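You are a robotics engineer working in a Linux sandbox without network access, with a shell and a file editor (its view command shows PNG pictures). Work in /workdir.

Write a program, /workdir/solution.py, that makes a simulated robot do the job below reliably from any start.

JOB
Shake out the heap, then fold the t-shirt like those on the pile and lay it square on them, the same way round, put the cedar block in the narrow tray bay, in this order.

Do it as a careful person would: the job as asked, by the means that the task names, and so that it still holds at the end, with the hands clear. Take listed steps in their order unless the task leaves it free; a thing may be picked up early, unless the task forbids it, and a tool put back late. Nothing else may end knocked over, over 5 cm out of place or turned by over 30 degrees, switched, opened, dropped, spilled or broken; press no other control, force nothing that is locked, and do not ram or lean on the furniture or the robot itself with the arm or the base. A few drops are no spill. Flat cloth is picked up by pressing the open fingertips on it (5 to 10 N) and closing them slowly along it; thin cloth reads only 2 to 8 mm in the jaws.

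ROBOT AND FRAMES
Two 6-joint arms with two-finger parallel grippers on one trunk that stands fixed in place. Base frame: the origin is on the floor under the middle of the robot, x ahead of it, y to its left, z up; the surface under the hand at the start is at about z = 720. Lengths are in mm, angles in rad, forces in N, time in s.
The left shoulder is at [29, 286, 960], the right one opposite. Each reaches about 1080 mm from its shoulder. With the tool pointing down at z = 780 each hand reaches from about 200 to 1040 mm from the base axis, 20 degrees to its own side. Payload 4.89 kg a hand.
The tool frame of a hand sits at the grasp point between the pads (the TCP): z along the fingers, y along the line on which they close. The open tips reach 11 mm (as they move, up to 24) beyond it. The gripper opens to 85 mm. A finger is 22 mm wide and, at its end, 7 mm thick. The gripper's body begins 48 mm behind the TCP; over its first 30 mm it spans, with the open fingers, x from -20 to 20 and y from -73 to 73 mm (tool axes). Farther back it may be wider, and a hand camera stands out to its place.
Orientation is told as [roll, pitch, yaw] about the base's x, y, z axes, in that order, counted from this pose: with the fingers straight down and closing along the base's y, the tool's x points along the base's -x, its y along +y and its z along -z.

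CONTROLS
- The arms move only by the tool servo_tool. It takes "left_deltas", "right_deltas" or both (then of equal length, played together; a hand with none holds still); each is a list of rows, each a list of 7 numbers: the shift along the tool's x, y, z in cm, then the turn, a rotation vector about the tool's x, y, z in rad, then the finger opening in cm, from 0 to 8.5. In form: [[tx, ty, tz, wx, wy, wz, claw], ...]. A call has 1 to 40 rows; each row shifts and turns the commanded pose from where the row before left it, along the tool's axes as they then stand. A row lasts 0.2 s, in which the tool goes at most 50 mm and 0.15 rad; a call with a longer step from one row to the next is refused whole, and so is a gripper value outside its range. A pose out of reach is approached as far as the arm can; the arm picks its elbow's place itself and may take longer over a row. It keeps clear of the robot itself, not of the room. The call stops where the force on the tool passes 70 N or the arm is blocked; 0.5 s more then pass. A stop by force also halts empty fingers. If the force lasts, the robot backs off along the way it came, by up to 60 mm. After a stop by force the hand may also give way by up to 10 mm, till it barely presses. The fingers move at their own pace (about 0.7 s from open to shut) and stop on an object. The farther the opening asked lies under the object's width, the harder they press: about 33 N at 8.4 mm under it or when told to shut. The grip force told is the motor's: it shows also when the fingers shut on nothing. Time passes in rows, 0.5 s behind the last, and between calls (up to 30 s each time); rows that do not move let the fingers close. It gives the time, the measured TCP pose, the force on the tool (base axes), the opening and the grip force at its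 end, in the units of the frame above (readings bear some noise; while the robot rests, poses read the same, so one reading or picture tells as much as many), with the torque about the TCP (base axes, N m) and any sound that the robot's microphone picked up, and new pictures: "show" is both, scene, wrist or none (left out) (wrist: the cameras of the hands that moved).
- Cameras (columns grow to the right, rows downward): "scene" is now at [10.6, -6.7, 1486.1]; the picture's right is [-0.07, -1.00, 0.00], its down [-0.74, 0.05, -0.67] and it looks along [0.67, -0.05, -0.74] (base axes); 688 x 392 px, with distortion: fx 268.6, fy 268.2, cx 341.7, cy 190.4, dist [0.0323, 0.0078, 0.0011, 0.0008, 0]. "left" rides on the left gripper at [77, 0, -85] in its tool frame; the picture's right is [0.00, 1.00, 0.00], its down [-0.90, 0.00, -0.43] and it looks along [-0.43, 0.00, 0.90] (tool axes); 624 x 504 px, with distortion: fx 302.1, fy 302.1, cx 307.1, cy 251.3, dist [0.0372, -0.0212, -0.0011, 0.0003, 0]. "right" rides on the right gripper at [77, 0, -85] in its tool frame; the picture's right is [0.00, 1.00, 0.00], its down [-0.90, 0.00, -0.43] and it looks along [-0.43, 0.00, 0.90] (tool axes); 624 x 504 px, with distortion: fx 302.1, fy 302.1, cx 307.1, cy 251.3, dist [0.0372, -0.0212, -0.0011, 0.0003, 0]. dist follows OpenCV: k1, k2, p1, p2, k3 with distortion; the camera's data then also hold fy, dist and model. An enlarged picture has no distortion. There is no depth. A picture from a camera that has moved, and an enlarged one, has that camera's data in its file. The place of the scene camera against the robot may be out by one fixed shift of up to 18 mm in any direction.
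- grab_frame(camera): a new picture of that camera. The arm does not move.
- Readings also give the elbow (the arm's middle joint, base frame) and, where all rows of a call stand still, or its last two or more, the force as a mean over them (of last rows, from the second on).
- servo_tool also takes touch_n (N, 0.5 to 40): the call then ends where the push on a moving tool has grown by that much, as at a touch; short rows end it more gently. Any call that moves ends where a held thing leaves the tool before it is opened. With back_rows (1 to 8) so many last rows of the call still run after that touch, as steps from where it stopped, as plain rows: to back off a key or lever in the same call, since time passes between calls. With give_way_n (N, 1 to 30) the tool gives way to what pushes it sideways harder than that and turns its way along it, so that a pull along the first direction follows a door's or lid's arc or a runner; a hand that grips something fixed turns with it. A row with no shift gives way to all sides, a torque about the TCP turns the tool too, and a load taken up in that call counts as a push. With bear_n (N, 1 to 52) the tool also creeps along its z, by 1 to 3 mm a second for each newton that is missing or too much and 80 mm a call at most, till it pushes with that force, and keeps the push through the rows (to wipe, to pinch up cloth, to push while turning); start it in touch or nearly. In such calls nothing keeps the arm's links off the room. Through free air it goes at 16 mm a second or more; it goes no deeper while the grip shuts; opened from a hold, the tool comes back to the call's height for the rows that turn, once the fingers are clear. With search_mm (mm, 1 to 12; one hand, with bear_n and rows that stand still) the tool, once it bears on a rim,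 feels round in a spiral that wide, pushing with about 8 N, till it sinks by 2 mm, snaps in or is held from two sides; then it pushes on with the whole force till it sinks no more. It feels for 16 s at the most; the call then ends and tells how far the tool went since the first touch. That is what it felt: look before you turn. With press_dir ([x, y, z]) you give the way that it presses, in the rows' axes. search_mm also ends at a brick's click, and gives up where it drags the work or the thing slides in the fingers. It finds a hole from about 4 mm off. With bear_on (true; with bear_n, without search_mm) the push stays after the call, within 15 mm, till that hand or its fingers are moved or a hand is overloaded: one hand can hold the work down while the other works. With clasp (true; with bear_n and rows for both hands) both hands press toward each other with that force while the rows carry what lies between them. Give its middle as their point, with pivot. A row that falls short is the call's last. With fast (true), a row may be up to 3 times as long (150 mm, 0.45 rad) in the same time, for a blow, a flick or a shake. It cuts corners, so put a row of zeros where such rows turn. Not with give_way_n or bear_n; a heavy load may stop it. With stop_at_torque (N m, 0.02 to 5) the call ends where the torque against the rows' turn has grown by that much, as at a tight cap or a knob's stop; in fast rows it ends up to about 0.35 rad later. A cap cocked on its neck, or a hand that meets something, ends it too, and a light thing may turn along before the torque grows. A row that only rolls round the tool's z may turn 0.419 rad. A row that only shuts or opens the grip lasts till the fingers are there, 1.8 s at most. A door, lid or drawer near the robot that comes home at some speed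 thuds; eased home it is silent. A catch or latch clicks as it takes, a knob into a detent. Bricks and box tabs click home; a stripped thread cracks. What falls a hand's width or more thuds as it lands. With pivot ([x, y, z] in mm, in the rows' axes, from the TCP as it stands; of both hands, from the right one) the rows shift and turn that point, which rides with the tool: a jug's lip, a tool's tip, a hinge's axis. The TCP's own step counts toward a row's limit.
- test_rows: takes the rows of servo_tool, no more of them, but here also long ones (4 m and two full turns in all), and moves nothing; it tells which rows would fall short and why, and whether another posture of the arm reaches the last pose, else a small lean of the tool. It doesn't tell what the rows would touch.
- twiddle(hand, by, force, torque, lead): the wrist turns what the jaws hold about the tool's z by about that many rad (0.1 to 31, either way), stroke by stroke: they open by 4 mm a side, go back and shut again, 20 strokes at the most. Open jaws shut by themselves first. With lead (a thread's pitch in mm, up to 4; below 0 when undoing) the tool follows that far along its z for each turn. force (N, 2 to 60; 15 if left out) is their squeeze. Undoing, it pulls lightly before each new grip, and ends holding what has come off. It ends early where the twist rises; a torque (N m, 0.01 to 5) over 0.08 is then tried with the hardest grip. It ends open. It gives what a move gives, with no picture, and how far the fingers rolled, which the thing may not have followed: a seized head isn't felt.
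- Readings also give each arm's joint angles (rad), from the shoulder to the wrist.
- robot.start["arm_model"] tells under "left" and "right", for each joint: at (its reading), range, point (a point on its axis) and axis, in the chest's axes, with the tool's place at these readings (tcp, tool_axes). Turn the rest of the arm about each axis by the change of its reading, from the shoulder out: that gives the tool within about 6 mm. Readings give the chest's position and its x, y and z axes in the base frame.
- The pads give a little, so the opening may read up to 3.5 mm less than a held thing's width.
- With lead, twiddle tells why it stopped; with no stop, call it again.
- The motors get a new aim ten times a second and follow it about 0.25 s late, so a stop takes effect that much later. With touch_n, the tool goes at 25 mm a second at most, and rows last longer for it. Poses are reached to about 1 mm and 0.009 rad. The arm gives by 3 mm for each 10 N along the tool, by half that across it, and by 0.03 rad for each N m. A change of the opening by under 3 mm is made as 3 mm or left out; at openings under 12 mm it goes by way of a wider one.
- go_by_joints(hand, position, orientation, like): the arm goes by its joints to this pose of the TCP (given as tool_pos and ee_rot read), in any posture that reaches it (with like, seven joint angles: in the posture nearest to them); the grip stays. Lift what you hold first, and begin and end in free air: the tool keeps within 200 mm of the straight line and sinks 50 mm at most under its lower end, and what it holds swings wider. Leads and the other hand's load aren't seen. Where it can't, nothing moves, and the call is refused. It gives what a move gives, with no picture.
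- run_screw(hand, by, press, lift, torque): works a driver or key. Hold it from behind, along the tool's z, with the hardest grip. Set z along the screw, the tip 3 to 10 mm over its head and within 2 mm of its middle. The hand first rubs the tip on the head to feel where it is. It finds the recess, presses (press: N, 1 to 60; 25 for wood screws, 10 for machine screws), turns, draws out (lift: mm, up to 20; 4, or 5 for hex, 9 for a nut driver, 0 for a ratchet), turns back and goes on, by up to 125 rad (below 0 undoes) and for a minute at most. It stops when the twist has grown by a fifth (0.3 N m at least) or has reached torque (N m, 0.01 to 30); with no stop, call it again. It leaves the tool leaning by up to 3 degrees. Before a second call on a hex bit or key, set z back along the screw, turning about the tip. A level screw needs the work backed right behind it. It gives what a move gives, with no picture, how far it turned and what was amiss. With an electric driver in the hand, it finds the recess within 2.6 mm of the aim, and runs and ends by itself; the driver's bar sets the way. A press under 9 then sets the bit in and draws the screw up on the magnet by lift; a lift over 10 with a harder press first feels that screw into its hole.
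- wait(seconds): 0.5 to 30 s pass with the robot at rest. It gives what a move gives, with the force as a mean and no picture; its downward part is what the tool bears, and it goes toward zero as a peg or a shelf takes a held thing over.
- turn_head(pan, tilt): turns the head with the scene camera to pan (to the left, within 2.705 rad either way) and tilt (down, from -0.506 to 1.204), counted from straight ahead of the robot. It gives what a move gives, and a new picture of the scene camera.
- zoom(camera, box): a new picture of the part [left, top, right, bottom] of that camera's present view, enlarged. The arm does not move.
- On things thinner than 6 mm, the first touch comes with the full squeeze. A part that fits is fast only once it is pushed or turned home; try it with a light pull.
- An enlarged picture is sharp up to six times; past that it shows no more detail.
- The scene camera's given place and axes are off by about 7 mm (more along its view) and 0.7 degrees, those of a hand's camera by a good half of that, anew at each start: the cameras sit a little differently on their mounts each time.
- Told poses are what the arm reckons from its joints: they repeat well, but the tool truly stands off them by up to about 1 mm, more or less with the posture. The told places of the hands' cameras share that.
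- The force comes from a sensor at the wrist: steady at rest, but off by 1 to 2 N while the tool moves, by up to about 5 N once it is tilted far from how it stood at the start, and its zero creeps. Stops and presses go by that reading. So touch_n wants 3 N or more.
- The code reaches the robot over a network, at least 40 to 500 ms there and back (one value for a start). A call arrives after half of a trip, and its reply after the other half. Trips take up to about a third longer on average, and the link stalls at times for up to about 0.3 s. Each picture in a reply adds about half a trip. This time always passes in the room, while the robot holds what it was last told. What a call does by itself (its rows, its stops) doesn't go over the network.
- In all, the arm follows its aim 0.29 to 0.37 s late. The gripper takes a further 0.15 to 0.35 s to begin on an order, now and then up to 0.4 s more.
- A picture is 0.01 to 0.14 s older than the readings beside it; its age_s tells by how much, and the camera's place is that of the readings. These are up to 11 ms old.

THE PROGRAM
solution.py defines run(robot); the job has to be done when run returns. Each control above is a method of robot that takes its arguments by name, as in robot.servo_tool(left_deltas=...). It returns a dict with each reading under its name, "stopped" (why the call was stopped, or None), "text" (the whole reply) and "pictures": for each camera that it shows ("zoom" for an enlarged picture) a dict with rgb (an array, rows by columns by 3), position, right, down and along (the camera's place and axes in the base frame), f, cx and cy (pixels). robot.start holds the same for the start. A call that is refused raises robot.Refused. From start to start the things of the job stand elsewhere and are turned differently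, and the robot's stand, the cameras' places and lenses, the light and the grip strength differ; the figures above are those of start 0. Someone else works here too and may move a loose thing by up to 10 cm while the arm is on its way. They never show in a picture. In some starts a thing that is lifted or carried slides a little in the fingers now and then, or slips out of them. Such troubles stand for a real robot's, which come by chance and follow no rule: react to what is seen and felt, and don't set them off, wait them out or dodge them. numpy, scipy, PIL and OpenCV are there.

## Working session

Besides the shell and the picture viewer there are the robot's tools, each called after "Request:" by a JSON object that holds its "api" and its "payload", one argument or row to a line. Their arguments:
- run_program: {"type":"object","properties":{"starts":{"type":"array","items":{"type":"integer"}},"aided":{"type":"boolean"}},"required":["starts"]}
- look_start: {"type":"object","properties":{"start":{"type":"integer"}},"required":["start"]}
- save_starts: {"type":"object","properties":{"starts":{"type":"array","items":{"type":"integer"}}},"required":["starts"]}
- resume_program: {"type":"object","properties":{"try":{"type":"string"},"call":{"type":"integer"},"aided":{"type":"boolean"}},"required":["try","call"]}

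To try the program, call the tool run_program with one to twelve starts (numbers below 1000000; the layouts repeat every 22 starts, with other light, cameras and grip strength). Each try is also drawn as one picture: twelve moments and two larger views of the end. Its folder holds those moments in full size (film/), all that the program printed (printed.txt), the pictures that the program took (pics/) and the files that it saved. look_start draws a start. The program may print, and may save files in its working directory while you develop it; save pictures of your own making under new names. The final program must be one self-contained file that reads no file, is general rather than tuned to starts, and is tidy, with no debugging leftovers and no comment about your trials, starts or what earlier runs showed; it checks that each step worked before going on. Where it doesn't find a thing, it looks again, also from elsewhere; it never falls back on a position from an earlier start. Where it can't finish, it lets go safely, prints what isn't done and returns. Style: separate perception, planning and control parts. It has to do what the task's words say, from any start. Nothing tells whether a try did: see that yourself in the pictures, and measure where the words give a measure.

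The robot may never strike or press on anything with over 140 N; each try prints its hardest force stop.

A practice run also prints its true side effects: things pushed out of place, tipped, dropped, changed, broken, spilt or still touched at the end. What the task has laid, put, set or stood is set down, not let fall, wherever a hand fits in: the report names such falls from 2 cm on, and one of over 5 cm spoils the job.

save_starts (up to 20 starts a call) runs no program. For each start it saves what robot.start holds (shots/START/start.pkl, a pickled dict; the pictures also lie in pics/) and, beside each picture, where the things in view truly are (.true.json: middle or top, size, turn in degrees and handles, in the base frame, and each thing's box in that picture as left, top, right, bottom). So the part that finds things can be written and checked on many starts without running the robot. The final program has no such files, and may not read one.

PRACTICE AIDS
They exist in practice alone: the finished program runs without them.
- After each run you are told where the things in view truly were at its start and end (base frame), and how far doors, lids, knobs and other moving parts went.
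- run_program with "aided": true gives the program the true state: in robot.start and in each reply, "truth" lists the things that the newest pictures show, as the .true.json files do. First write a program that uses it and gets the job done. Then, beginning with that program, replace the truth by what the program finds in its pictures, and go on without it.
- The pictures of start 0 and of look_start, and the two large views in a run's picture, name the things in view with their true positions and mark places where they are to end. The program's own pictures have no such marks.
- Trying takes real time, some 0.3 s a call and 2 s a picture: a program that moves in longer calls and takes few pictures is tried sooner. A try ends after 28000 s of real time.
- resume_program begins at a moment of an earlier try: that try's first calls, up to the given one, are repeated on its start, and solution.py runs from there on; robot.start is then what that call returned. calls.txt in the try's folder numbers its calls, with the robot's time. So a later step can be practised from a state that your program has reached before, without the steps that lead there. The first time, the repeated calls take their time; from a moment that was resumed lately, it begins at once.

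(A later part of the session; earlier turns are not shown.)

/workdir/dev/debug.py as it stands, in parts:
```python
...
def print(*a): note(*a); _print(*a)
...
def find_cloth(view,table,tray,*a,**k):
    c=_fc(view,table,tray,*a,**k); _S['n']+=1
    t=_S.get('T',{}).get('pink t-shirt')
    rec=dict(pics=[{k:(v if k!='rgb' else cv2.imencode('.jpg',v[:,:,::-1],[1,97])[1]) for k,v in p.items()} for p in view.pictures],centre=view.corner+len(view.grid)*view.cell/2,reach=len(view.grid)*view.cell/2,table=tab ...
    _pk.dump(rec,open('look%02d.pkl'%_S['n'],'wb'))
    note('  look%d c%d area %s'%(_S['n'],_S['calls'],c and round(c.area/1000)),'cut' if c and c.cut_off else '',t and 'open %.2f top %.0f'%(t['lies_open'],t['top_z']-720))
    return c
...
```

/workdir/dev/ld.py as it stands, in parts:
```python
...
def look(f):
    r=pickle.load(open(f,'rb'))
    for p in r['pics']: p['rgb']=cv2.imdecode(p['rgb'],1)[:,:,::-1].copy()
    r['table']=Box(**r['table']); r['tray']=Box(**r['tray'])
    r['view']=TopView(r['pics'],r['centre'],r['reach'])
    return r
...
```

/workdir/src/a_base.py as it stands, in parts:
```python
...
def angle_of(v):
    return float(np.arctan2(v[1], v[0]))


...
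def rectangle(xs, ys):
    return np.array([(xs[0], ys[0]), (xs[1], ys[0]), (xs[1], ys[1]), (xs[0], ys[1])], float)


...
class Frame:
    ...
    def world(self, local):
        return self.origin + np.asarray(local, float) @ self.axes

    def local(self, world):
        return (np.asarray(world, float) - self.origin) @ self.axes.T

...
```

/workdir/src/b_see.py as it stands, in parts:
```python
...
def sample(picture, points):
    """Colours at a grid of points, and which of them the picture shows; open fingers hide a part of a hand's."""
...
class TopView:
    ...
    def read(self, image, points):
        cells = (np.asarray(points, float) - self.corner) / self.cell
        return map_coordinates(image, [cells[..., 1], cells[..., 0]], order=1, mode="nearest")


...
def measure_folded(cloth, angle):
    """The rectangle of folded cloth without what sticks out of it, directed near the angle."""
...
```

```bash
cd /workdir; python3 - <<'E'
exec(open('/workdir/dev/ld.py').read())
ims=[];labs=[]
S={60:7,63:19,66:9,67:20,91:9,59:14}
for k in (0,1):
  for s,n in S.items():
    r=look(f'runs/022_start{s}/look{n+k:02d}.pkl'); c=find_cloth(r['view'],r['table'],r['tray']); t=r['truth']
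    if k==0: a=angle_of(np.array(t['neck'][:2])-np.mean(t['own_corners'][:2],axis=0)[:2]); S[s]=n; globals()['a%d'%s]=a
    b=measure_folded(c,globals()['a%d'%s]); H=270 if k==0 else 150
    U,V=np.meshgrid(-np.arange(-H,H,1.0),-np.arange(-130,130,1.0),indexing='ij'); W=b.world(np.dstack([U,V]))
    acc=[sample(p,np.dstack([W,np.full(U.shape,728.+6*k)])) for p in r['pics']]
    im=(sum(c_*f[...,None].astype(float) for c_,f in acc)/np.maximum(sum(f.astype(int) for _,f in acc),1)[...,None])[:,:,::-1].astype(np.uint8).copy()
    L=b.local(np.array(t['own_corners']+[t['neck']])[:,:2]); print(s,k,round(b.width),L.round().tolist())
    for q in L: cv2.circle(im,(int(130-q[1]),int(H-q[0])),3,(255,0,0),-1)
    cv2.rectangle(im,(int(130-b.width/2),int(H-b.length/2)),(int(130+b.width/2),int(H+b.length/2)),(0,255,255),1)
    ims.append(im)
cv2.imwrite('v/l.png',np.vstack([np.hstack(ims[:6]),np.hstack(ims[6:])]))
E
```

```text
60 0 206 [[-240.0, -47.0], [-216.0, 43.0], [123.0, 67.0], [101.0, -37.0], [237.0, -13.0]]
63 0 193 [[-237.0, -42.0], [-220.0, 42.0], [173.0, 34.0], [113.0, -50.0], [235.0, -5.0]]
66 0 205 [[-237.0, -56.0], [-218.0, 54.0], [105.0, 67.0], [125.0, 16.0], [232.0, -7.0]]
67 0 199 [[-236.0, -45.0], [-232.0, 41.0], [103.0, 90.0], [113.0, 18.0], [234.0, -4.0]]
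91 0 204 [[-247.0, -41.0], [-231.0, 31.0], [162.0, 31.0], [98.0, -37.0], [229.0, -18.0]]
59 0 207 [[-240.0, -37.0], [-219.0, 50.0], [125.0, 60.0], [105.0, -53.0], [231.0, -5.0]]
60 1 203 [[121.0, -53.0], [104.0, 40.0], [5.0, 67.0], [-17.0, -37.0], [116.0, -8.0]]
63 1 197 [[120.0, -57.0], [101.0, 27.0], [52.0, 35.0], [-5.0, -50.0], [113.0, -4.0]]
66 1 208 [[121.0, -61.0], [104.0, 49.0], [-12.0, 70.0], [8.0, 18.0], [114.0, 2.0]]
67 1 201 [[116.0, -43.0], [106.0, 38.0], [-15.0, 94.0], [-7.0, 18.0], [112.0, -2.0]]
91 1 214 [[124.0, -37.0], [108.0, 57.0], [39.0, 22.0], [-18.0, -40.0], [110.0, -18.0]]
59 1 215 [[119.0, -41.0], [108.0, 65.0], [4.0, 60.0], [-16.0, -55.0], [106.0, -2.0]]
```

View /workdir/v/l.png

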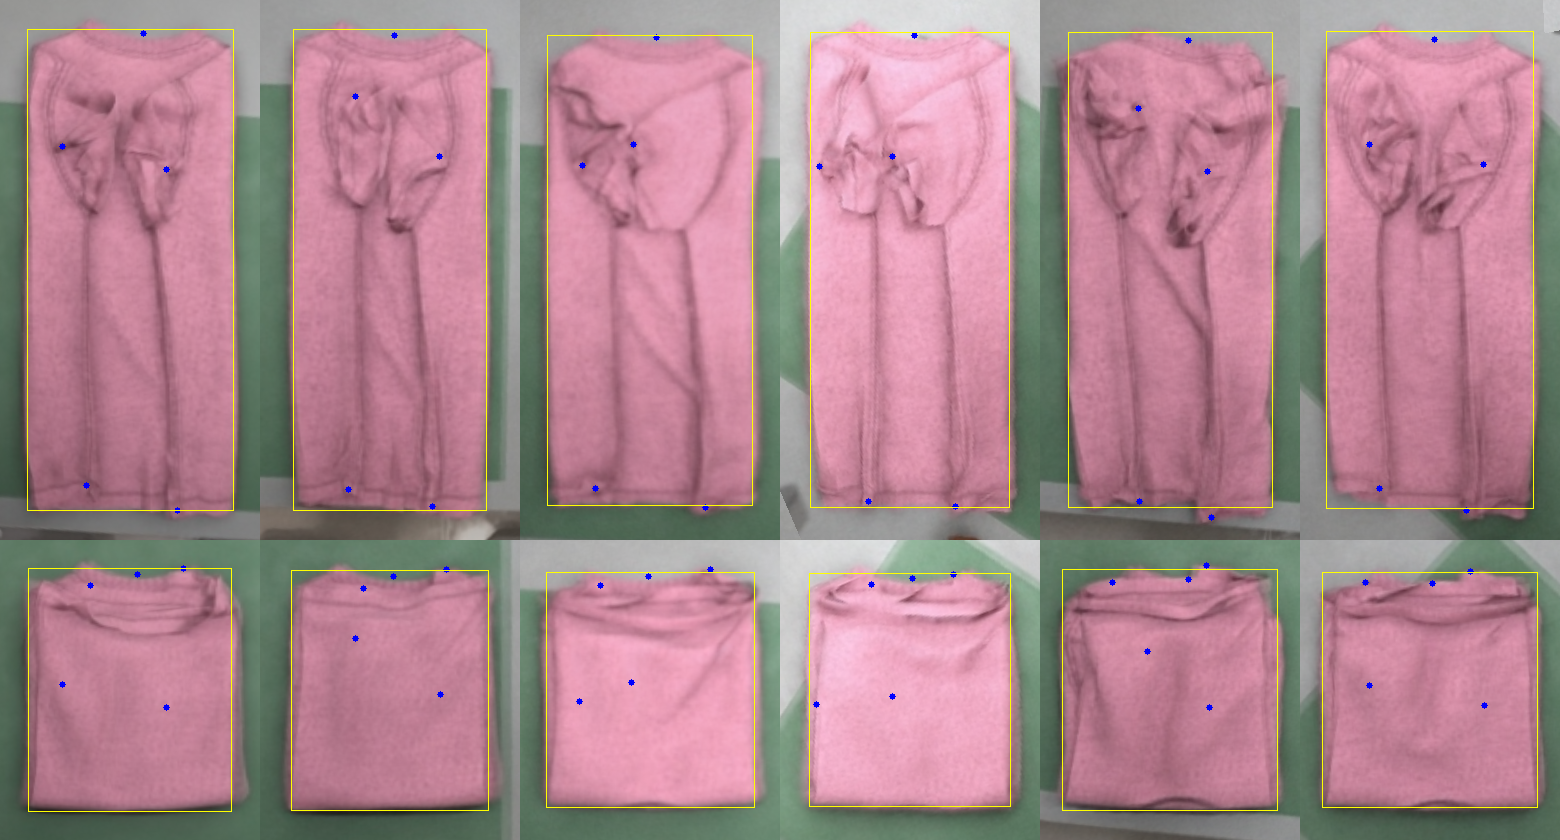

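```bash
cd /workdir; wc -l src/*.py; cat build.sh; cat src/e_job.py
```

```text
   174 src/a_base.py
   472 src/b_see.py
   522 src/c_plan.py
   238 src/d_ctrl.py
   647 src/e_job.py
  2053 total
#!/bin/bash
cd /workdir; cat src/a_base.py src/b_see.py src/c_plan.py src/d_ctrl.py src/e_job.py "$@" > solution.py; python3 -c "import solution" && wc -l solution.py
# ---------------------------------------------------------------- the job

class Workplace:
    """Where things are: the table, the tray with its pile, the block, and the place chosen for the shirt."""

    def __init__(self, arms, eyes):
        self.arms, self.eyes = arms, eyes
        self.mat, self.heap, rough_pile = self.glance()
        arms.mat = self.mat
        self.calibrate()
        self.table = table_of(self.mat)
        self.pile = Box(rough_pile, 0.0)
        self.look_at_pile()
        self.work = choose_work_frame(self.mat, self.tray, self.block)
        self.ahead = -heading(self.work.angle)
        self.across = left_of(self.ahead)
        self.middle = self.work.world((230, 0))
        self.lane = choose_lane(self.work, self.table)
        arms.rest = rests_beside(self.lane.origin)
        eyes.turn_head(angle_of(self.middle))

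    def glance(self):
        """Finds mat, heap and pile roughly with the scene camera, clearing its view and turning it if need be."""
        picture = self.arms.robot.start["pictures"]["scene"]
        for pan in (0.0, -0.6, 0.6, None):
            mat = find_mat(TopView([picture], (600, 0), 1100, 4.0))
            if mat:
                gains = self.eyes.gains["scene"] = grey_gains([picture], mat)
                places = find_heap_and_pile(TopView([balanced(picture, gains)], (600, 0), 1100, 4.0), mat)
                if places:
                    return mat.facing(angle_of(places[1] - mat.origin) + np.pi / 2), *places
            if pan is None:
                raise Trouble("the mat, the heap and the pile were not all found")
            self.arms.travel({hand: REST[hand].but(point=REST[hand].point + (-100, 60 * SIDE[hand], 0)) for hand in HANDS})
            picture = self.eyes.turn_head(pan)

    def calibrate(self):
        """Finds the colour cast and the mount error of each hand's camera, and with them the mat's true place."""
        eyes = self.eyes
        raw = [picture for poses in calibration_poses(self.mat.origin) if poses for picture in eyes.from_poses(poses)]
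        for hand in {picture["hand"] for picture in raw}:
            eyes.gains[hand] = grey_gains([picture for picture in raw if picture["hand"] == hand], self.mat)
        pictures = [eyes.corrected(picture) for picture in raw]
        seen = find_mat(TopView(pictures[:2], self.mat.origin, 340))
        eyes.errors, self.mat = calibrate_on_mat(pictures, seen.facing(self.mat.angle) if seen else self.mat)
        self.block = None
        self.notice_block([eyes.corrected(picture) for picture in raw])

    def notice_block(self, pictures):
        """Keeps the block's place up to date from pictures that happen to show it."""
        blocks = (find_block(TopView([picture], self.mat.origin, 560), table_of(self.mat)) for picture in pictures)
        self.block = next(filter(None, blocks), self.block)

    def pile_views(self):
        """Views of the pile from straight above, then from higher up and from both sides."""
        near = self.pile.origin
        for height, aside in ((440, 0), (520, 60), (520, -60)):
            pose = look_pose("right", near + aside * left_of(unit(near - SHOULDER["right"][:2])), height)
            yield TopView(self.eyes.from_poses({"right": pose}), near, 340, 1.0)

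    def look_at_pile(self):
        for view in self.pile_views():
            pile = find_pile(view, self.pile.origin)
            tray = pile and find_tray(view, pile)
            if tray:
                self.pile, self.tray = pile, tray
                return
        raise Trouble("the pile on its tray was not found")

    def look_at_tray(self):
        """Finds the tray again, whatever lies on its pile. Returns the view that showed it."""
        for view in self.pile_views():
            top = find_pile(view, self.pile.origin)
            tray = find_tray(view, self.pile) or (top and find_tray(view, top))
            if tray:
                self.move_tray(tray)
                return view
        raise Trouble("the tray was not found")

    def move_tray(self, tray):
        self.pile, self.tray = self.pile.carried(self.tray, tray), tray

    def look_at_cloth(self, near):
        """The shirt on the table, seen whole."""
        cloth = None
        for _ in range(3):
            pictures = self.eyes.over(near)
            self.notice_block(pictures)
            cloth = find_cloth(TopView(pictures, near, 560), self.table, self.tray)
            if cloth and not cloth.cut_off:
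                break
            near = cloth.centre if cloth else self.middle + 0.5 * (self.middle - near)
        if cloth is None:
            raise Trouble("the shirt is not on the table")
        return cloth

    def can_pinch(self, xy):
        """Whether fingertips at this spot stand on the table, clear of the tray and the block."""
        return self.table.distance(xy) < -8 and all(box.distance(xy) > 30 for box in (self.tray, self.block) if box)


class Spreader:
    """Shakes the heap out till the shirt lies flat, print down, hem toward the robot.

    Hung from any point, its lowest end is a corner; laid out from two corners, it shows its sleeves; laid out from
    the sleeves, it shows its hem; and laid out from the hem, it lies flat.
    """
    ROUNDS = 16

    def __init__(self, arms, eyes, place):
        self.arms, self.eyes, self.place = arms, eyes, place
        self.released, self.laid_by, self.hem_lays = None, None, 0

    def spread(self, near):
        self.released, self.laid_by, self.hem_lays = None, None, 0
        for _ in range(self.ROUNDS):
            cloth = self.place.look_at_cloth(near)
            fit = ShirtFit(cloth)
            flat = fit.flat()
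            if self.is_ready(cloth, flat):
                return cloth, measure_flat(cloth, flat.frame)[0]
            creased = fit.creased(self.released) if self.released and self.laid_by != "hem" else None
            near, released, last = self.place.middle, self.released or [], self.laid_by
            self.released = self.laid_by = None
            try:
                self.improve(cloth, creased if creased and creased.misfit < flat.misfit - 0.1 else flat, released, last)
            except Trouble as trouble:
                print(f"spreading goes on after: {trouble}")
                self.put_down()
        raise Trouble("the shirt could not be spread flat")

    def is_ready(self, cloth, flat):
        if flat.misfit > 0.3 or abs(wrap(flat.frame.angle - self.place.work.angle)) > 0.35 or cloth.shows_print():
            return False
        return measure_flat(cloth, flat.frame)[1] < min(18 + 4 * self.hem_lays, 34)

    def open_pairs(self, cloth, lie, released, last):
        """The pairs of places that the hands could take, best first, each with the part of the shirt that it is."""
        if lie.misfit > (0.25 if lie.crease else 0.7 if last == "hem" else 0.45) or (last == "hem" and self.hem_lays % 3 == 0):
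            return []
        sleeves, hem = ([lie.open_corner(cloth, CORNERS[part] * (1, side), released) for side in (1, -1)]
                        for part in ("sleeves", "hem"))
        pairs = [("sleeves", sleeves if lie.crease else lie.flanks(cloth)), ("hem", hem)]
        if last == "sleeves" or (not lie.crease and cloth.shows_print()):
            pairs.reverse()
        pairs.append(("sleeves", [tip or lie.open_shoulder(cloth, side) for tip, side in zip(sleeves, (1, -1))]))
        return [(part, tips) for part, tips in pairs if all(tips)]

    def improve(self, cloth, lie, released, last):
        """Takes the sleeves or the hem's corners if they lie in the open, or else finds corners by letting the shirt hang."""
        for part, tips in self.open_pairs(cloth, lie, released, last):
            if self.take_pair(tips, by_hem=part == "hem"):
                self.lay_by_hem() if part == "hem" else self.lay_away()
                self.laid_by = part
                return
        if cloth.area < 38000:
            holder = self.take_heap(cloth)
            self.trail(holder, 270, 850)
            holder = self.take_tail(holder, keep=False)
        else:
            holder = self.take_tip(cloth, released)
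        self.trail(holder, 340, 895)
        self.take_tail(holder, keep=True)
        self.lay_away()

    def put_down(self):
        """Lowers whatever is still held onto the middle of the work place and lets go."""
        arms, middle = self.arms, self.place.lane.origin
        for hand in HANDS:
            if arms.pose[hand].opening == 0 and (hand not in arms.holding or arms.is_empty(hand)):
                arms.let_go([hand])
        if len(arms.holding) == 2 and min(arms.pose[hand].point[2] for hand in HANDS) > 850:
            arms.let_go([max(HANDS, key=lambda hand: distance_from(hand, middle))])
        if len(arms.holding) == 1:
            hand = min(arms.holding)
            now = arms.pose[hand]
            yaw = now.yaw + wrap(bearing(hand, middle) - bearing(hand, now.xy))
            arms.travel({OTHER[hand]: arms.rest[OTHER[hand]]})
            arms.move({hand: now.but(point=at_height(now.xy, max(now.point[2], 1030)))},
                      {hand: Pose(at_height(middle, 1270), yaw)}, {hand: Pose(at_height(middle, 790), yaw)})
        if arms.holding:
            arms.let_go(list(arms.holding), 50.0)

    def take_heap(self, cloth):
        """Grabs the top of the heap, lower each time that the fingers shut on nothing."""
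        arms = self.arms
        hand = min(HANDS, key=lambda h: distance_from(h, cloth.centre) - 60 * (h == "right"))
        deepest = cloth.view.grid[cloth.gaps < 0.8 * cloth.gaps.min()].mean(axis=0)
        low = pinch_pose(hand, deepest, left_of(heading(bearing(hand, deepest))), opening=40.0)
        if low is None:
            raise Trouble("the heap is out of reach")
        for height in (62, 35, 12):
            arms.travel({hand: low.raised(150), OTHER[hand]: arms.rest[OTHER[hand]]})
            arms.go({hand: low.raised(height)})
            arms.grip([hand], 0.0)
            if not arms.is_empty(hand):
                arms.holding.add(hand)
                return hand
            arms.grip([hand], 40.0)
        raise Trouble("the fingers found no hold on the heap")

    def corner_pinch(self, hand, tip):
        xy = tip[0] + 17 * tip[1]
        return pinch_pose(hand, xy, left_of(tip[1])) if self.place.can_pinch(xy) else None

    def take_tip(self, cloth, released):
        """Pinches the corner that sticks out most, rather not one that was just let go."""
        choices = [(tip[2] + effort({hand: pose}) / 8000 - norm(tip[0] - cloth.centre) / 2000
                    + 0.3 * any(norm(tip[0] - xy) < 90 for xy in released), hand, pose)
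                   for tip in cloth.tips() for hand in HANDS for pose in [self.corner_pinch(hand, tip)] if pose]
        if not choices:
            return self.take_heap(cloth)
        _, hand, pose = min(choices, key=lambda choice: choice[0])
        self.arms.travel({OTHER[hand]: self.arms.rest[OTHER[hand]], hand: pose.raised(HOVER)})
        if not self.arms.pinch({hand: pose}):
            raise Trouble("a corner was missed")
        return hand

    def trail(self, hand, aside, z):
        """Lets the shirt hang from one hand, shakes it, and lays it out sideways with its lowest end in the open."""
        arms, lane = self.arms, self.place.lane
        way, line, now = SIDE[hand] * heading(lane.angle), lane.origin, arms.pose[hand]
        yaw = now.yaw - wrap(now.yaw - bearing(hand, line), np.pi) * 0.5
        for end in (line - 160 * way, line + aside * way):
            yaw = np.clip(yaw, bearing(hand, end) - 2.55, bearing(hand, end) + 2.55)
        high = Pose(at_height(line - 160 * way, 1275), yaw)
        arms.go({hand: now.but(point=at_height(now.xy + 0.25 * (high.xy - now.xy), 1030)), OTHER[hand]: arms.rest[OTHER[hand]]},
                {hand: high})
        arms.shake(at_height(70 * way, -20))
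        arms.go({hand: Pose(at_height(line + aside * way, z), yaw, -0.35 * way)})

    def take_tail(self, holder, keep):
        """The free hand pinches the far end of what the holder has laid out."""
        arms, place, hand = self.arms, self.place, OTHER[holder]
        way = SIDE[holder] * heading(place.lane.angle)
        near = place.lane.origin - 40 * way
        for _ in range(3):
            pose = look_pose(hand, near, 470, usable_yaw(hand, near, angle_of(way), angle_of(way)))
            cloth = find_cloth(TopView(self.eyes.from_poses({hand: pose}), near, 420), place.table, place.tray)
            tips = sorted(cloth.tips() if cloth else [], key=lambda tip: 150 * tip[2] - norm(tip[0] - arms.pose[holder].xy))
            poses = [pose for pose in (self.corner_pinch(hand, tip) for tip in tips[:2])
                     if pose and clearance({**arms.pose, hand: pose}) > 0]
            if not poses:
                now = arms.pose[holder]
                arms.go({holder: now.but(point=at_height(now.xy + 50 * way, max(now.point[2] - 50, 810)), lean=-0.6 * way)})
            elif arms.pinch({hand: poses[0]}):
                if not keep:
                    arms.go({hand: arms.pose[hand].raised(120)})
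                    arms.let_go([holder], 60.0)
                return hand
        raise Trouble("the end of the shirt could not be pinched")

    def take_pair(self, tips, by_hem):
        """Pinches two corners, each with the hand that suits it. Returns False where no hands can."""
        choices = []
        for left, right in (tips, tips[::-1]):
            chord, poses = unit(left[0] - right[0]), {}
            for hand, tip in zip(HANDS, (left, right)):
                poses[hand] = self.corner_pinch(hand, tip)
                if by_hem and poses[hand]:
                    poses[hand] = pinch_pose(hand, tip[0] + 18 * tip[1], left_of(chord), angle_of(chord) - np.pi * (hand == "left"))
            choices.append((effort(poses) + 400 * (1 - chord @ self.place.across), poses))
        price, poses = min(choices, key=lambda choice: choice[0])
        if np.isinf(price):
            return False
        if not self.arms.pinch(poses):
            raise Trouble("a corner was missed")
        return True

    def abreast(self, u, z, span, lean=0.0):
        """Both hands side by side over the work place."""
        place = self.place
        return chord_poses(self.arms.pose, place.work.world((u, 0)), z, place.across, span, lean * place.ahead)

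    def hang(self, u, z, widest, lean=0.0):
        """Lifts the shirt with both hands, pulls it taut and shakes it. Returns the hands' distance."""
        arms = self.arms
        span = min(norm(arms.pose["left"].xy - arms.pose["right"].xy), widest - 30)
        up = {hand: arms.pose[hand].but(point=at_height(arms.pose[hand].xy, 900)) for hand in HANDS}
< truncated lines 289-357 >
...))
            cloth = self.place.look_at_cloth(frame.world((230, 0)))
            frame = measure_flat(cloth, ShirtFit(cloth).flat().frame)[0]
        for side in (-1, 1):
            self.fold_side(cloth, frame, side)
            cloth = self.place.look_at_cloth(frame.world((230, 0)))
            if side < 0:
                frame = ShirtFit(cloth).refined(Lie(frame, Frame(np.array([230.0, side * FOLD_V["sleeve"]]), side * np.pi / 2))).frame
        for _ in range(2):
            strip = measure_folded(cloth, frame.angle + np.pi)
            if worst_bulge(cloth, strip)[1] > 13:
                self.tuck_in(cloth, strip)
                cloth = self.place.look_at_cloth(strip.origin)
        strip = self.checked(cloth, frame.angle + np.pi, HEM_U + 8, "strip")
        self.fold_across(cloth, strip)
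        return self.checked(self.place.look_at_cloth(strip.origin), strip.angle, PILE_SIZE[0], "packet")

    @staticmethod
    def checked(cloth, angle, length, name):
        box = measure_folded(cloth, angle)
        if (abs(box.length - length) > 28 or not -38 < box.width - PILE_SIZE[1] < 20 or box.distance(cloth.outline).max() > 28
                or cloth.area < 0.85 * box.length * box.width):
            raise Trouble(f"the {name} is out of shape")
        return box

    def tuck_in(self, cloth, strip):
        """Turns what sticks out at a side over onto the strip."""
        spot, over = worst_bulge(cloth, strip)
        out = np.sign(strip.local(spot)[1]) * left_of(heading(strip.angle))
        hand = min(HANDS, key=lambda h: distance_from(h, spot))
        pose = pinch_pose(hand, spot - 6 * out, out, None, 26.0)
        if pose is None:
            return
        self.arms.clear_for([hand])
        if self.arms.pinch({hand: pose}):
            end = at_height(spot - (over + 40) * out, TABLE_Z + 16)
            self.arms.go(*({hand: at} for at in fold_arc(hand, pose, end, 30.0, 0.3 * out, 6)))
            self.arms.let_go([hand])

    def slide(self, frame, spots, shift):
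        """Drags the shirt over the table under lightly pressing fingertips."""
        arms = self.arms
        poses, ends = ({hand: pinch_pose(hand, xy, left_of(heading(bearing(hand, xy))), opening=30.0)
                        for hand, xy in zip(HANDS, frame.world(spots) + share * shift)} for share in (0, 1))
        if np.isinf(effort(poses) + effort(ends)):
            raise Trouble("the shirt cannot be slid onto the table")
        arms.press(poses, 3.5)
        arms.go({hand: ends[hand].raised(arms.pose[hand].point[2] - poses[hand].point[2] - 1) for hand in HANDS}, shift=15.0)

    def fold_side(self, cloth, frame, side):
        """Turns a sleeve and that side of the body over onto the back: with both hands, or else with one in two strokes."""
        out, spots = side * left_of(heading(frame.angle)), side_spots(cloth, frame, side)
        both = plan_side_fold(spots, frame, out)
        if both and self.arms.gets_over(both[0]):
            self.stroke(*both, out)
        else:
            self.stroke(*plan_side_stroke(spots, "sleeve", frame, out), out)
            spots = side_spots(self.place.look_at_cloth(frame.world((230, 0))), frame, side)
            self.stroke(*plan_side_stroke(spots, "hem", frame, out), out)

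    def stroke(self, poses, legs, out):
        self.arms.clear_for(poses)
        if not self.arms.pinch(poses, deeper=-6 * out):
            raise Trouble("a side of the shirt could not be pinched")
        self.arms.go(*legs)
        self.arms.let_go(list(poses))

    def fold_across(self, cloth, strip):
        """Brings the hem up to the collar, first drawing the strip nearer if the collar is out of reach."""
        arms, up = self.arms, heading(strip.angle)
        poses = {hand: pinch_pose(hand, cloth.edge_along(strip.world((0, 78 * SIDE[hand])), -up) + CROSS_INSET * up, up,
                                  strip.angle - SIDE[hand] * np.pi / 2, CROSS_OPENING) for hand in HANDS}
        if np.isinf(effort(poses)) or not arms.pinch(poses, 2.0, 7 * up):
            raise Trouble("the hem could not be pinched")
        draw, turn = plan_cross_fold(dict(arms.pose), strip)
        if draw:
            arms.go(*draw, shift=25.0)
        arms.go(*turn)
        arms.let_go(HANDS)


class Stacker:
    """Lays the packet on the pile with both hands. For that the tray is slid near, and afterwards back to its place."""

    def __init__(self, arms, eyes, place):
        self.arms, self.eyes, self.place = arms, eyes, place
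        self.home = self.way_back = None

    def stack(self, packet):
        """Returns the shirt's flaws on the pile."""
        place = self.place
        place.look_at_pile()
        stations, grip = TrayTrip(place.mat, place.tray, place.pile, packet, place.block).plan()
        if self.home is None or norm(self.home.origin - place.tray.origin) > 35:
            self.home = place.tray
        home = replace(self.home, angle=place.tray.angle + wrap(self.home.angle - place.tray.angle))
        self.way_back = [home], grip
        self.slide_tray(stations, grip)
        self.way_back = stations[:0:-1] + [home], grip
        place.look_at_pile()
        self.lay(packet)
        self.arms.travel({"left": self.arms.rest["left"]})
        return measure_stack(next(place.pile_views()), place.pile)

    def lay(self, packet):
        arms = self.arms
        if not arms.pinch(packet_pinches(packet), 5.0, 4 * heading(packet.angle)):
            raise Trouble("the folded shirt could not be pinched")
        legs = plan_lay(dict(arms.pose), self.place.pile, packet.length)[1]
        if legs is None:
            raise Trouble("the pile is out of the hands' reach")
        arms.go(*legs, shift=30.0)
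        arms.let_go(HANDS, 36.0)

    def take_off(self):
        """Pinches the shirt on the pile to take it off again. Returns whether the fingers hold it."""
        arms, pile = self.arms, self.place.pile
        pose = pinch_pose("right", pile.origin, left_of(heading(bearing("right", pile.origin))))
        return pose is not None and arms.pinch({"right": pose.raised(PILE_Z - TABLE_Z + 6)}, deeper=np.zeros(2))

    def hold_tray(self, angle, grip):
        """Takes the tray, which stands at about this angle, by the outer wall of its bay. Returns the tray."""
        arms = self.arms
        for _ in range(3):
            tray = replace(self.place.tray, angle=angle + wrap(self.place.tray.angle - angle))
            hold = grip.pose(tray).but(opening=28.0)
            arms.travel({"left": arms.rest["left"], "right": hold.raised(90)})
            if not arms.move({"right": hold.raised(40)}) and not arms.move({"right": hold}, touch_n=8.0):
                arms.grip(["right"], 0.0)
                if 1.2 < arms.gap("right") < 6:
                    arms.holding.add("right")
                    return tray
            arms.let_go(["right"])
            self.place.look_at_tray()
        raise Trouble("the tray's wall was missed")

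    def slide_tray(self, stations, grip):
        """Slides the tray, which stands near the first station, through the others."""
        arms, tray = self.arms, self.hold_tray(stations[0].angle, grip)
        stations = [tray] + (stations[1:] or stations)
        way = [at for a, b in zip(stations, stations[1:]) for at in between(a, b)]
        try:
            arms.go(*({"right": grip.pose(at)} for at in way))
        finally:
            self.place.move_tray(grip.held(tray, arms.pose["right"]))
            arms.let_go(["right"])

    def return_tray(self):
        """Slides the tray back the way it came, and sees that it stands where it stood."""
        if self.way_back:
            stations, grip = self.way_back
            for _ in range(3):
                self.slide_tray(stations, grip)
                self.place.look_at_tray()
                tray, stations = self.place.tray, stations[-1:]
                if norm(tray.origin - stations[0].origin) < 20 and abs(wrap(tray.angle - stations[0].angle)) < 0.15:
                    self.way_back = None
                    return
            raise Trouble("the tray is not back in its place")


class BlockMover:
    """Moves the cedar block, carrying it just over the table."""

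    def __init__(self, arms, eyes, place):
        self.arms, self.eyes, self.place = arms, eyes, place
        self.parked = {**arms.rest, "left": LEFT_PARKED}

    def make_room(self):
        """Sets the block aside if it lies where the shirt is to be spread."""
        place = self.place
        if gap_to_shirt(place.block, place.work) < 24:
            spot = choose_parking(place.block, place.work, place.table, place.tray, place.heap)
            self.bring(lambda block: norm(block.origin - spot) < 60,
                       lambda: self.carry("right", [(spot, self.arms.pose["right"].yaw)]), "out of the shirt's way")

    def put_in_bay(self):
        self.bring(lambda block: bay_of(self.place.tray).distance(block.corners()).max() < 7, self.carry_to_bay, "in the narrow bay")

    def bring(self, is_there, carry, where):
        """Takes the block and has the right hand carry it, till a picture shows it there."""
        for _ in range(8):
            block = self.find()
            if is_there(block):
                return
            hand = "right" if distance_from("right", block.origin) < UPRIGHT_REACH else "left"
            try:
                self.take(hand, block)
                carry() if hand == "right" else self.pass_on()
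                self.set_down(hand)
            except Trouble as trouble:
                print(f"the block is tried again after: {trouble}")
                self.set_down(hand)
                self.place.look_at_tray()
        raise Trouble(f"the block is not {where}")

    def find(self):
        """Looks where the block was last, then over the rest of the table."""
        place = self.place
        spots = [place.mat.world(at) for at in ((-110, 220), (-90, -60), (-90, -380), (150, 180), (150, -200))]
        for spot, height in [(place.block.origin, 330)] * bool(place.block) + [(spot, 480) for spot in spots]:
            hand = "right" if distance_from("right", spot) < max(distance_from("left", spot), 880) else "left"
            pose = look_pose(hand, spot, height)
            if pose:
                self.arms.travel({hand: pose, OTHER[hand]: self.parked[OTHER[hand]]})
                block = find_block(TopView([self.eyes.from_hand(hand)], spot, 400, 1.5), place.table, TABLE_Z + 2)
                if block:
                    place.block = block
                    return block
        raise Trouble("the block was not found")

    def take(self, hand, block):
        """Hovers till a last picture shows the block right under the fingers, then grips its ends."""
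        arms, place = self.arms, self.place
        for _ in range(4):
            hold = block_hold(hand, block, place.tray.angle if hand == "right" else None)
            arms.travel({hand: hold.raised(105), OTHER[hand]: self.parked[OTHER[hand]]})
            seen = find_block(TopView([self.eyes.from_hand(hand)], block.origin, 200, 1.0), place.table)
            if seen is None or distance_from(hand, seen.origin) > UPRIGHT_REACH + 8:
                raise Trouble("the block is not where it was")
            moved, block = norm(seen.origin - block.origin), seen
            place.block = block
            if moved < 12:
                break
        hold = block_hold(hand, block, hold.yaw).raised(4 * (place.tray.distance(block.origin) < 0))
        arms.go({hand: hold.raised(32)})
        if arms.move({hand: hold}, touch_n=6.0):
            raise Trouble("the fingers met something on the way down to the block")
        arms.grip([hand], BLOCK_SIZE[0] - 14)
        if not self.is_held(hand):
            raise Trouble("the fingers did not close on the block's ends")
        arms.holding.add(hand)

    def is_held(self, hand):
        return abs(self.arms.gap(hand) - BLOCK_SIZE[0]) < 8

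    def carry(self, hand, stops):
        """Carries the block through these places and yaws."""
        arms, start = self.arms, self.arms.pose[hand]
        stops = [(start.xy, start.yaw)] + stops
        arms.go(*({hand: start.but(point=at_height(xy, BLOCK_HOLD_Z + BLOCK_LIFT), yaw=yaw)} for xy, yaw in stops), shift=30.0)
        if not self.is_held(hand):
            raise Trouble("the block slipped out of the fingers")

    def pass_on(self):
        """The left hand carries the block to where the right one can take it."""
        self.carry("left", [(self.place.mat.world((-110, 60)), self.arms.pose["left"].yaw)])

    def carry_to_bay(self):
        place, arms = self.place, self.arms
        bay, spot = bay_of(place.tray), place_in_bay(place.tray)
        yaw = usable_yaw("right", spot, place.tray.angle, place.tray.angle)
        stops = [bay.world((bay.length / 2 + 70, 0)), spot] if place.tray.distance(arms.pose["right"].xy) > 30 else [spot]
        self.carry("right", [(xy, yaw) for xy in stops])

    def set_down(self, hand):
        """Lowers the block till it stands, opens the fingers and lifts them clear."""
        arms = self.arms
        if hand in arms.holding:
            self.place.block = Box(arms.pose[hand].xy, arms.pose[hand].yaw + np.pi / 2, *BLOCK_SIZE[:2])
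            if self.is_held(hand):
                arms.move({hand: arms.pose[hand].but(point=at_height(arms.pose[hand].xy, BLOCK_HOLD_Z - 5))}, shift=4.0, touch_n=4.0)
        arms.let_go([hand], 85.0)


def put_shirt_on_pile(arms, eyes, place, limits=(0.88, 0.95, 1.0, np.inf)):
    """Spreads, folds and stacks the shirt, and begins again where its worst flaw is over that attempt's limit."""
    spreader, folder, stacker = Spreader(arms, eyes, place), Folder(arms, place), Stacker(arms, eyes, place)
    near = place.heap
    for limit in limits:
        try:
            flaws = stacker.stack(folder.fold(*spreader.spread(near)))
            worst = max(flaws, key=flaws.get)
            if flaws[worst] > limit and stacker.take_off():
                raise Trouble(f"it does not lie neatly on the pile ({worst})")
        except Trouble as trouble:
            print(f"this attempt at the shirt ends: {trouble}")
            spreader.put_down()
            stacker.return_tray()
            near = place.middle
            continue
        stacker.return_tray()
        if flaws[worst] > 1:
            print(f"not done: the shirt is on the pile, but does not lie as neatly as asked ({worst})")
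        return
    raise Trouble("the shirt is not on the pile, and the block is not in the bay")


def run(robot):
    arms = Arms(robot)
    eyes = Eyes(robot, arms)
    try:
        place = Workplace(arms, eyes)
        mover = BlockMover(arms, eyes, place)
        mover.make_room()
        put_shirt_on_pile(arms, eyes, place)
        mover.put_in_bay()
    except (Trouble, robot.Refused) as trouble:
        print(f"not done: {trouble}")
    arms.withdraw()
```

```bash
cd /workdir; sed -n 285,362p src/e_job.py; cat src/d_ctrl.py
```

```text
    def release(self):
        self.released = [self.arms.pose[hand].xy + 15 * self.arms.pose[hand].axes[:2, 2] for hand in HANDS]
        self.arms.let_go(HANDS)

    def lay_toward_robot(self, span):
        z = TABLE_Z + HEM_U + 15
        for u in range(0, 250, 10):
            poses = self.abreast(u, z, span, 0.8)
            if all(reaches(hand, leaned_to_reach(hand, pose, most=1.3), EASY_STRETCH + 5) for hand, pose in poses.items()):
                break
        ends = [self.abreast(u + HEM_U, TABLE_Z + 32, span, lean) for lean in (0.8, 0.65, 0.5, 0.35)]
        self.arms.go(poses, max(ends, key=lambda end: min(clearance(end), 60)))
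        self.release()

    def lay_away(self):
        """Lays the shirt out from two corners, which end on the far side."""
        span = self.hang(330, 1195, 570)
        self.arms.go(*(self.abreast(u, z, span) for u, z in ((485, 1195), (430, 1075), (70, TABLE_Z + 36))))
        self.release()

    def lay_by_hem(self):
        """Lays the shirt flat from its hem's corners, first changing hands if it would land print up."""
        arms = self.arms
        for changed in (False, True):
            span = self.hang(200, 1225, 380, 0.6)
            left, right = (arms.pose[hand].point + 20 * arms.pose[hand].axes[:, 2] for hand in HANDS)
            picture = self.eyes.close_up(self.eyes.scene(), (left + right) / 2 - (0, 0, 270), 260)
            if changed or abs(span - 320) > 45 or hangs_print_toward(picture, left, right):
                break
            self.change_hands(span)
        self.lay_toward_robot(span)
        self.hem_lays += 1

    def change_hands(self, span):
        """Sets the hem down pointing at the robot, and takes each corner with the other hand."""
        place, arms = self.place, self.arms
        middle, line = choose_changing_place(place.work, place.table, place.tray, span), place.ahead
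        if middle is None:
            arms.let_go([min(HANDS, key=lambda hand: distance_from(hand, place.lane.origin))])
            raise Trouble("the shirt hangs the wrong way round")
        arms.go(*plan_hand_change(dict(arms.pose), middle, line, span))
        self.release()
        cloth = place.look_at_cloth(middle + 110 * place.across)
        tips = [cloth.tip_near(xy, 110) for xy in self.released[::-1]]
        self.released = None
        if not all(tips):
            raise Trouble("the hem's corners were lost from sight")
        poses = {hand: pinch_pose(hand, tip + 18 * inward, place.across, angle_of(line))
                 for hand, (tip, inward, _) in zip(HANDS, tips)}
        if np.isinf(effort(poses)) or not arms.pinch(poses):
            raise Trouble("the hem's corners could not be taken")


class Folder:
    """Folds the flat shirt into a packet: both sides onto the back, then the hem up to the collar."""

    def __init__(self, arms, place):
        self.arms, self.place = arms, place

    def fold(self, cloth, frame):
        """Returns the packet, directed from its fold to its collar."""
        outside = self.place.table.distance(frame.world([(HEM_U, BODY_V), (HEM_U, -BODY_V)])).max() + 15
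        if outside > 0:
            self.slide(frame, [(115, -120), (115, 120)], -(outside + 15) * heading(frame.angle))
            cloth = self.place.look_at_cloth(frame.world((230, 0)))
            frame = measure_flat(cloth, ShirtFit(cloth).flat().frame)[0]
        for side in (-1, 1):
            self.fold_side(cloth, frame, side)
            cloth = self.place.look_at_cloth(frame.world((230, 0)))
            if side < 0:
                frame = ShirtFit(cloth).refined(Lie(frame, Frame(np.array([230.0, side * FOLD_V["sleeve"]]), side * np.pi / 2))).frame
        for _ in range(2):
            strip = measure_folded(cloth, frame.angle + np.pi)
            if worst_bulge(cloth, strip)[1] > 13:
                self.tuck_in(cloth, strip)
                cloth = self.place.look_at_cloth(strip.origin)
        strip = self.checked(cloth, frame.angle + np.pi, HEM_U + 8, "strip")
        self.fold_across(cloth, strip)
# ---------------------------------------------------------------- control

class Arms:
    """Moves the hands through poses and feels what they hold."""
    ROW_SHIFT, ROW_TURN, FELL_SHORT = 45.0, 0.145, "a hand fell short of its pose"

    def __init__(self, robot):
        self.robot, self.reading = robot, robot.start
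        self.holding, self.mat, self.rest = set(), None, REST
        self.pose = {hand: Pose(np.zeros(3), opening=min(robot.start[hand + "_opening"], 85.0)) for hand in HANDS}
        self.follow(robot.start)

    def follow(self, reading, stopped=True):
        """Takes over the measured poses; a hand that bears on something is sprung back, and keeps its aim instead."""
        self.reading = reading
        for hand, pose in self.pose.items():
            axes = Rotation.from_euler("xyz", reading[hand + "_ee_rot"]).as_matrix() @ FINGERS_DOWN
            point = np.array(reading[hand + "_tool_pos"], float)
            if stopped or self.force(hand)[2] < 3 or point[2] - pose.point[2] < 0.8:
                self.pose[hand] = Pose.from_axes(point, axes, pose.opening, bearing(hand, point))

    def force(self, hand):
        return np.array(self.reading[hand + "_ft_force"], float)

    def gap(self, hand):
        return self.reading[hand + "_opening"]

    def is_empty(self, hand):
        return self.gap(hand) < 0.5

    def rows(self, hand, poses):
        rows, last = [], self.pose[hand]
        for pose in poses:
            turn = Rotation.from_matrix(last.axes.T @ pose.axes).as_rotvec()
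            rows.append([float(x) for x in (*(last.axes.T @ (pose.point - last.point) / 10), *turn, pose.opening / 10)])
            last = pose
        return rows

    def steps(self, legs, shift):
        """The legs cut into steps that each fit into a row."""
        hands = [hand for hand in HANDS if any(hand in leg for leg in legs)]
        aim = {hand: self.pose[hand] for hand in hands}
        steps = {hand: [aim[hand]] for hand in hands}
        for leg in legs:
            goal = {**aim, **leg}
            count = max(1, *(int(np.ceil(norm(goal[h].point - aim[h].point) / shift)) for h in hands))
            for hand, poses in self.cut(aim, goal, {h: steps[h][-1] for h in hands}, count).items():
                steps[hand] += poses
            aim = goal
        return {hand: poses[1:] for hand, poses in steps.items()}

    def cut(self, aim, goal, last, count):
        """Equal steps from aim to goal, leaned where reach or the shelf asks for it, and halved where that turns too fast."""
        def turn(a, b):
            return Rotation.from_matrix(a.axes.T @ b.axes).magnitude()

        count = max(count, *(int(np.ceil((abs(goal[h].yaw - aim[h].yaw) + 0.8 * norm(goal[h].lean - aim[h].lean)) / 0.135))
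                             for h in aim))
        steps = {hand: [] for hand in aim}
        for share in np.arange(1, count + 1) / count:
            now = {hand: self.within_reach(hand, aim[hand].toward(goal[hand], share)) for hand in aim}
            parts = max(1, *(int(np.ceil(turn(last[h], now[h]) / (0.93 * self.ROW_TURN))) for h in aim))
            for hand in aim:
                steps[hand] += [last[hand].toward(now[hand], k / parts) for k in range(1, parts + 1)]
            last = now
        return steps

    def within_reach(self, hand, pose):
        return leaned_to_reach(hand, ducked(hand, off_body(hand, pose), self.mat), limit=FULL_STRETCH - 3)

    def move(self, *legs, shift=ROW_SHIFT, **options):
        """Goes through the legs, each a pose for one or both hands. Returns why it stopped early, if it did."""
        steps = self.steps(legs, shift)
        for first in range(0, len(next(iter(steps.values()))), 40):
            part = {hand: poses[first:first + 40] for hand, poses in steps.items()}
            reading = self.robot.servo_tool(**{h + "_deltas": self.rows(h, poses) for h, poses in part.items()}, **options)
            self.pose.update({hand: poses[-1] for hand, poses in part.items()})
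            short = any(norm(reading[hand + "_tool_pos"] - self.pose[hand].point) > 18 for hand in part)
            stopped = reading["stopped"] or (short and self.FELL_SHORT)
            self.follow(reading, stopped)
            if stopped:
                return stopped
        return None

    def go(self, *legs, **options):
        """A move that has to go through, with all that is held still in the fingers."""
        self.check(self.move(*legs, **options))

    def check(self, stopped):
        if any(self.is_empty(hand) for hand in self.holding):
            raise Trouble("what was held slipped out of the fingers")
        if stopped:
            raise Trouble(stopped)

    def travel(self, goals):
        """Takes empty hands to their goals, over the things on the table and round each other."""
        free = [hand for hand in HANDS if hand not in self.holding]
        stopped = self.move(*free_route(self.pose, goals, free, self.rest))
        for hand in sorted(free, key=lambda h: -self.pose[h].point[0]):
            if stopped == self.FELL_SHORT:
                self.untangle(free)
                self.move(*way_out(hand, self.pose[hand], self.rest))
                self.untangle(free)
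                stopped = self.move(*free_route(self.pose, goals, free, self.rest))
        if stopped:
            self.untangle(free)
        self.check(stopped)

    def untangle(self, free):
        """Moves empty hands in short steps till there is room between the arms."""
        for _ in range(8):
            if clearance(self.pose) > 50:
                return
            for step in parting_steps(self.pose, free)[:3]:
                if not self.move(step):
                    break

    def gets_over(self, poses):
        """Takes the hands over these poses. Returns whether they got there."""
        try:
            self.travel({hand: pose.raised(HOVER) for hand, pose in poses.items()})
        except Trouble as trouble:
            print(f"another way is taken after: {trouble}")
            return False
        return True

    def clear_for(self, hands):
        """Takes the other hand to its rest, if only one is to work."""
        if len(hands) == 1:
            self.travel({OTHER[hand]: self.rest[OTHER[hand]] for hand in hands})

    def grip(self, hands, opening):
        self.move({hand: self.pose[hand].but(opening=opening) for hand in hands})

    def press(self, poses, force):
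        """Sets fingertips down at these poses and corrects their height till each bears about that force."""
        self.travel({hand: pose.raised(HOVER) for hand, pose in poses.items()})
        unloaded = {hand: self.force(hand)[2] for hand in poses}
        self.go({hand: pose.raised(16) for hand, pose in poses.items()},
                *({hand: pose.raised(height) for hand, pose in poses.items()} for height in (8, 3, 0)))
        for _ in range(5):
            loads = {hand: self.force(hand)[2] - unloaded[hand] for hand in poses}
            if all(0.55 * force < load < 1.9 * force for load in loads.values()):
                break
            self.go({hand: self.pose[hand].raised(0.4 * (load - force) - (1.0 if load < 1 else 0)) for hand, load in loads.items()})

    def pinch(self, poses, least=0.9, deeper=None):
        """Pinches cloth, trying deeper in where a hand gets less than that thickness. Returns whether all hands hold."""
        for enough in [least] if deeper is None else [least, least, 0.65 * least]:
            self.press(poses, 7.0)
            self.grip(poses, 0.0)
            self.holding |= {hand for hand in poses if self.gap(hand) >= enough}
            missed = {hand: pose for hand, pose in poses.items() if hand not in self.holding}
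            if not missed:
                return True
            self.move({hand: self.pose[hand].but(opening=pose.opening) for hand, pose in missed.items()})
            poses = {hand: pose.but(point=pose.point + at_height(deeper, 0)) for hand, pose in missed.items() if deeper is not None}
        return False

    def let_go(self, hands, opening=26.0):
        """Opens the fingers and draws them back along themselves, then up."""
        self.holding -= set(hands)
        self.grip(hands, opening)
        back = {hand: self.pose[hand].but(point=self.pose[hand].point - 35 * self.pose[hand].axes[:, 2]) for hand in hands}
        self.move(back, {hand: pose.raised(45 if pose.point[2] < 1000 else 0) for hand, pose in back.items()})

    def withdraw(self):
        """Lowers and lets go of what is still held, and takes both hands out of the way."""
        if self.holding:
            self.move({hand: self.pose[hand].but(point=at_height(self.pose[hand].xy, TABLE_Z + 30)) for hand in self.holding},
                      touch_n=6.0)
            self.let_go(list(self.holding), 85.0)
        try:
            self.travel(self.rest)
        except Trouble as trouble:
            print(f"the hands stay short of their rest: {trouble}")

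    def shake(self, way, strokes=2):
        """Shakes what hangs from the hands to and fro."""
        here = {hand: self.pose[hand] for hand in self.holding}
        away = {hand: pose.but(point=pose.point + way) for hand, pose in here.items()}
        self.go(*[away, away, here, here] * strokes, shift=140.0, fast=True)

    def pull_taut(self, most):
        """Draws the hands apart till the cloth between them is taut. Returns their distance."""
        left, right = self.pose["left"].point, self.pose["right"].point
        way, extra = unit(left - right), max(most - norm(left - right), 10) / 2
        stopped = self.move({h: self.pose[h].but(point=self.pose[h].point + SIDE[h] * way * extra) for h in HANDS},
                            shift=12.0, touch_n=3.5)
        ease = 4.0 if stopped else 0.0
        self.go({hand: self.pose[hand].but(point=self.pose[hand].point - SIDE[hand] * way * ease) for hand in HANDS})
        return norm(self.pose["left"].point - self.pose["right"].point)


class Eyes:
    """Takes pictures, moving the hands' cameras to where they see a place."""

    def __init__(self, robot, arms):
        self.robot, self.arms = robot, arms
        self.errors = {hand: np.zeros(6) for hand in HANDS}
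        self.gains = {camera: np.ones(3) for camera in (*HANDS, "scene")}

    def scene(self):
        return self.robot.grab_frame(camera="scene")["pictures"]["scene"]

    def turn_head(self, pan, tilt=0.8):
        return self.robot.turn_head(pan=float(pan), tilt=tilt)["pictures"]["scene"]

    def close_up(self, picture, point, radius):
        """An enlarged picture of the scene camera round a point."""
        column, row = project(picture, point)
        half = picture["f"] * radius / norm(point - picture["position"])
        height, width = picture["rgb"].shape[:2]
        box = np.clip([column - 1.7 * half, row - half, column + 1.7 * half, row + half], 0, [width, height] * 2)
        return balanced(self.robot.zoom(camera="scene", box=[int(x) for x in box])["pictures"]["zoom"], self.gains["scene"])

    def corrected(self, picture):
        return balanced(remounted(picture, self.errors[picture["hand"]]), self.gains[picture["hand"]])

    def from_hand(self, hand):
        return self.corrected(dict(self.robot.grab_frame(camera=hand)["pictures"][hand], hand=hand))

    def from_poses(self, poses):
        if not poses or any(pose is None for pose in poses.values()):
            raise Trouble("no camera can be brought over the place")
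        self.arms.travel(poses)
        return [self.from_hand(hand) for hand in poses]

    def over(self, centre):
        """Pictures of a place from both its sides; one hand takes both where the other cannot get there."""
        poses = survey_poses(centre)
        short = [hand for hand in HANDS if distance_from(hand, poses[hand].xy) > 930]
        if not short:
            return self.from_poses(poses)
        hand = OTHER[short[0]]
        return [picture for pose in poses.values() for picture in self.from_poses({hand: pose})]
```

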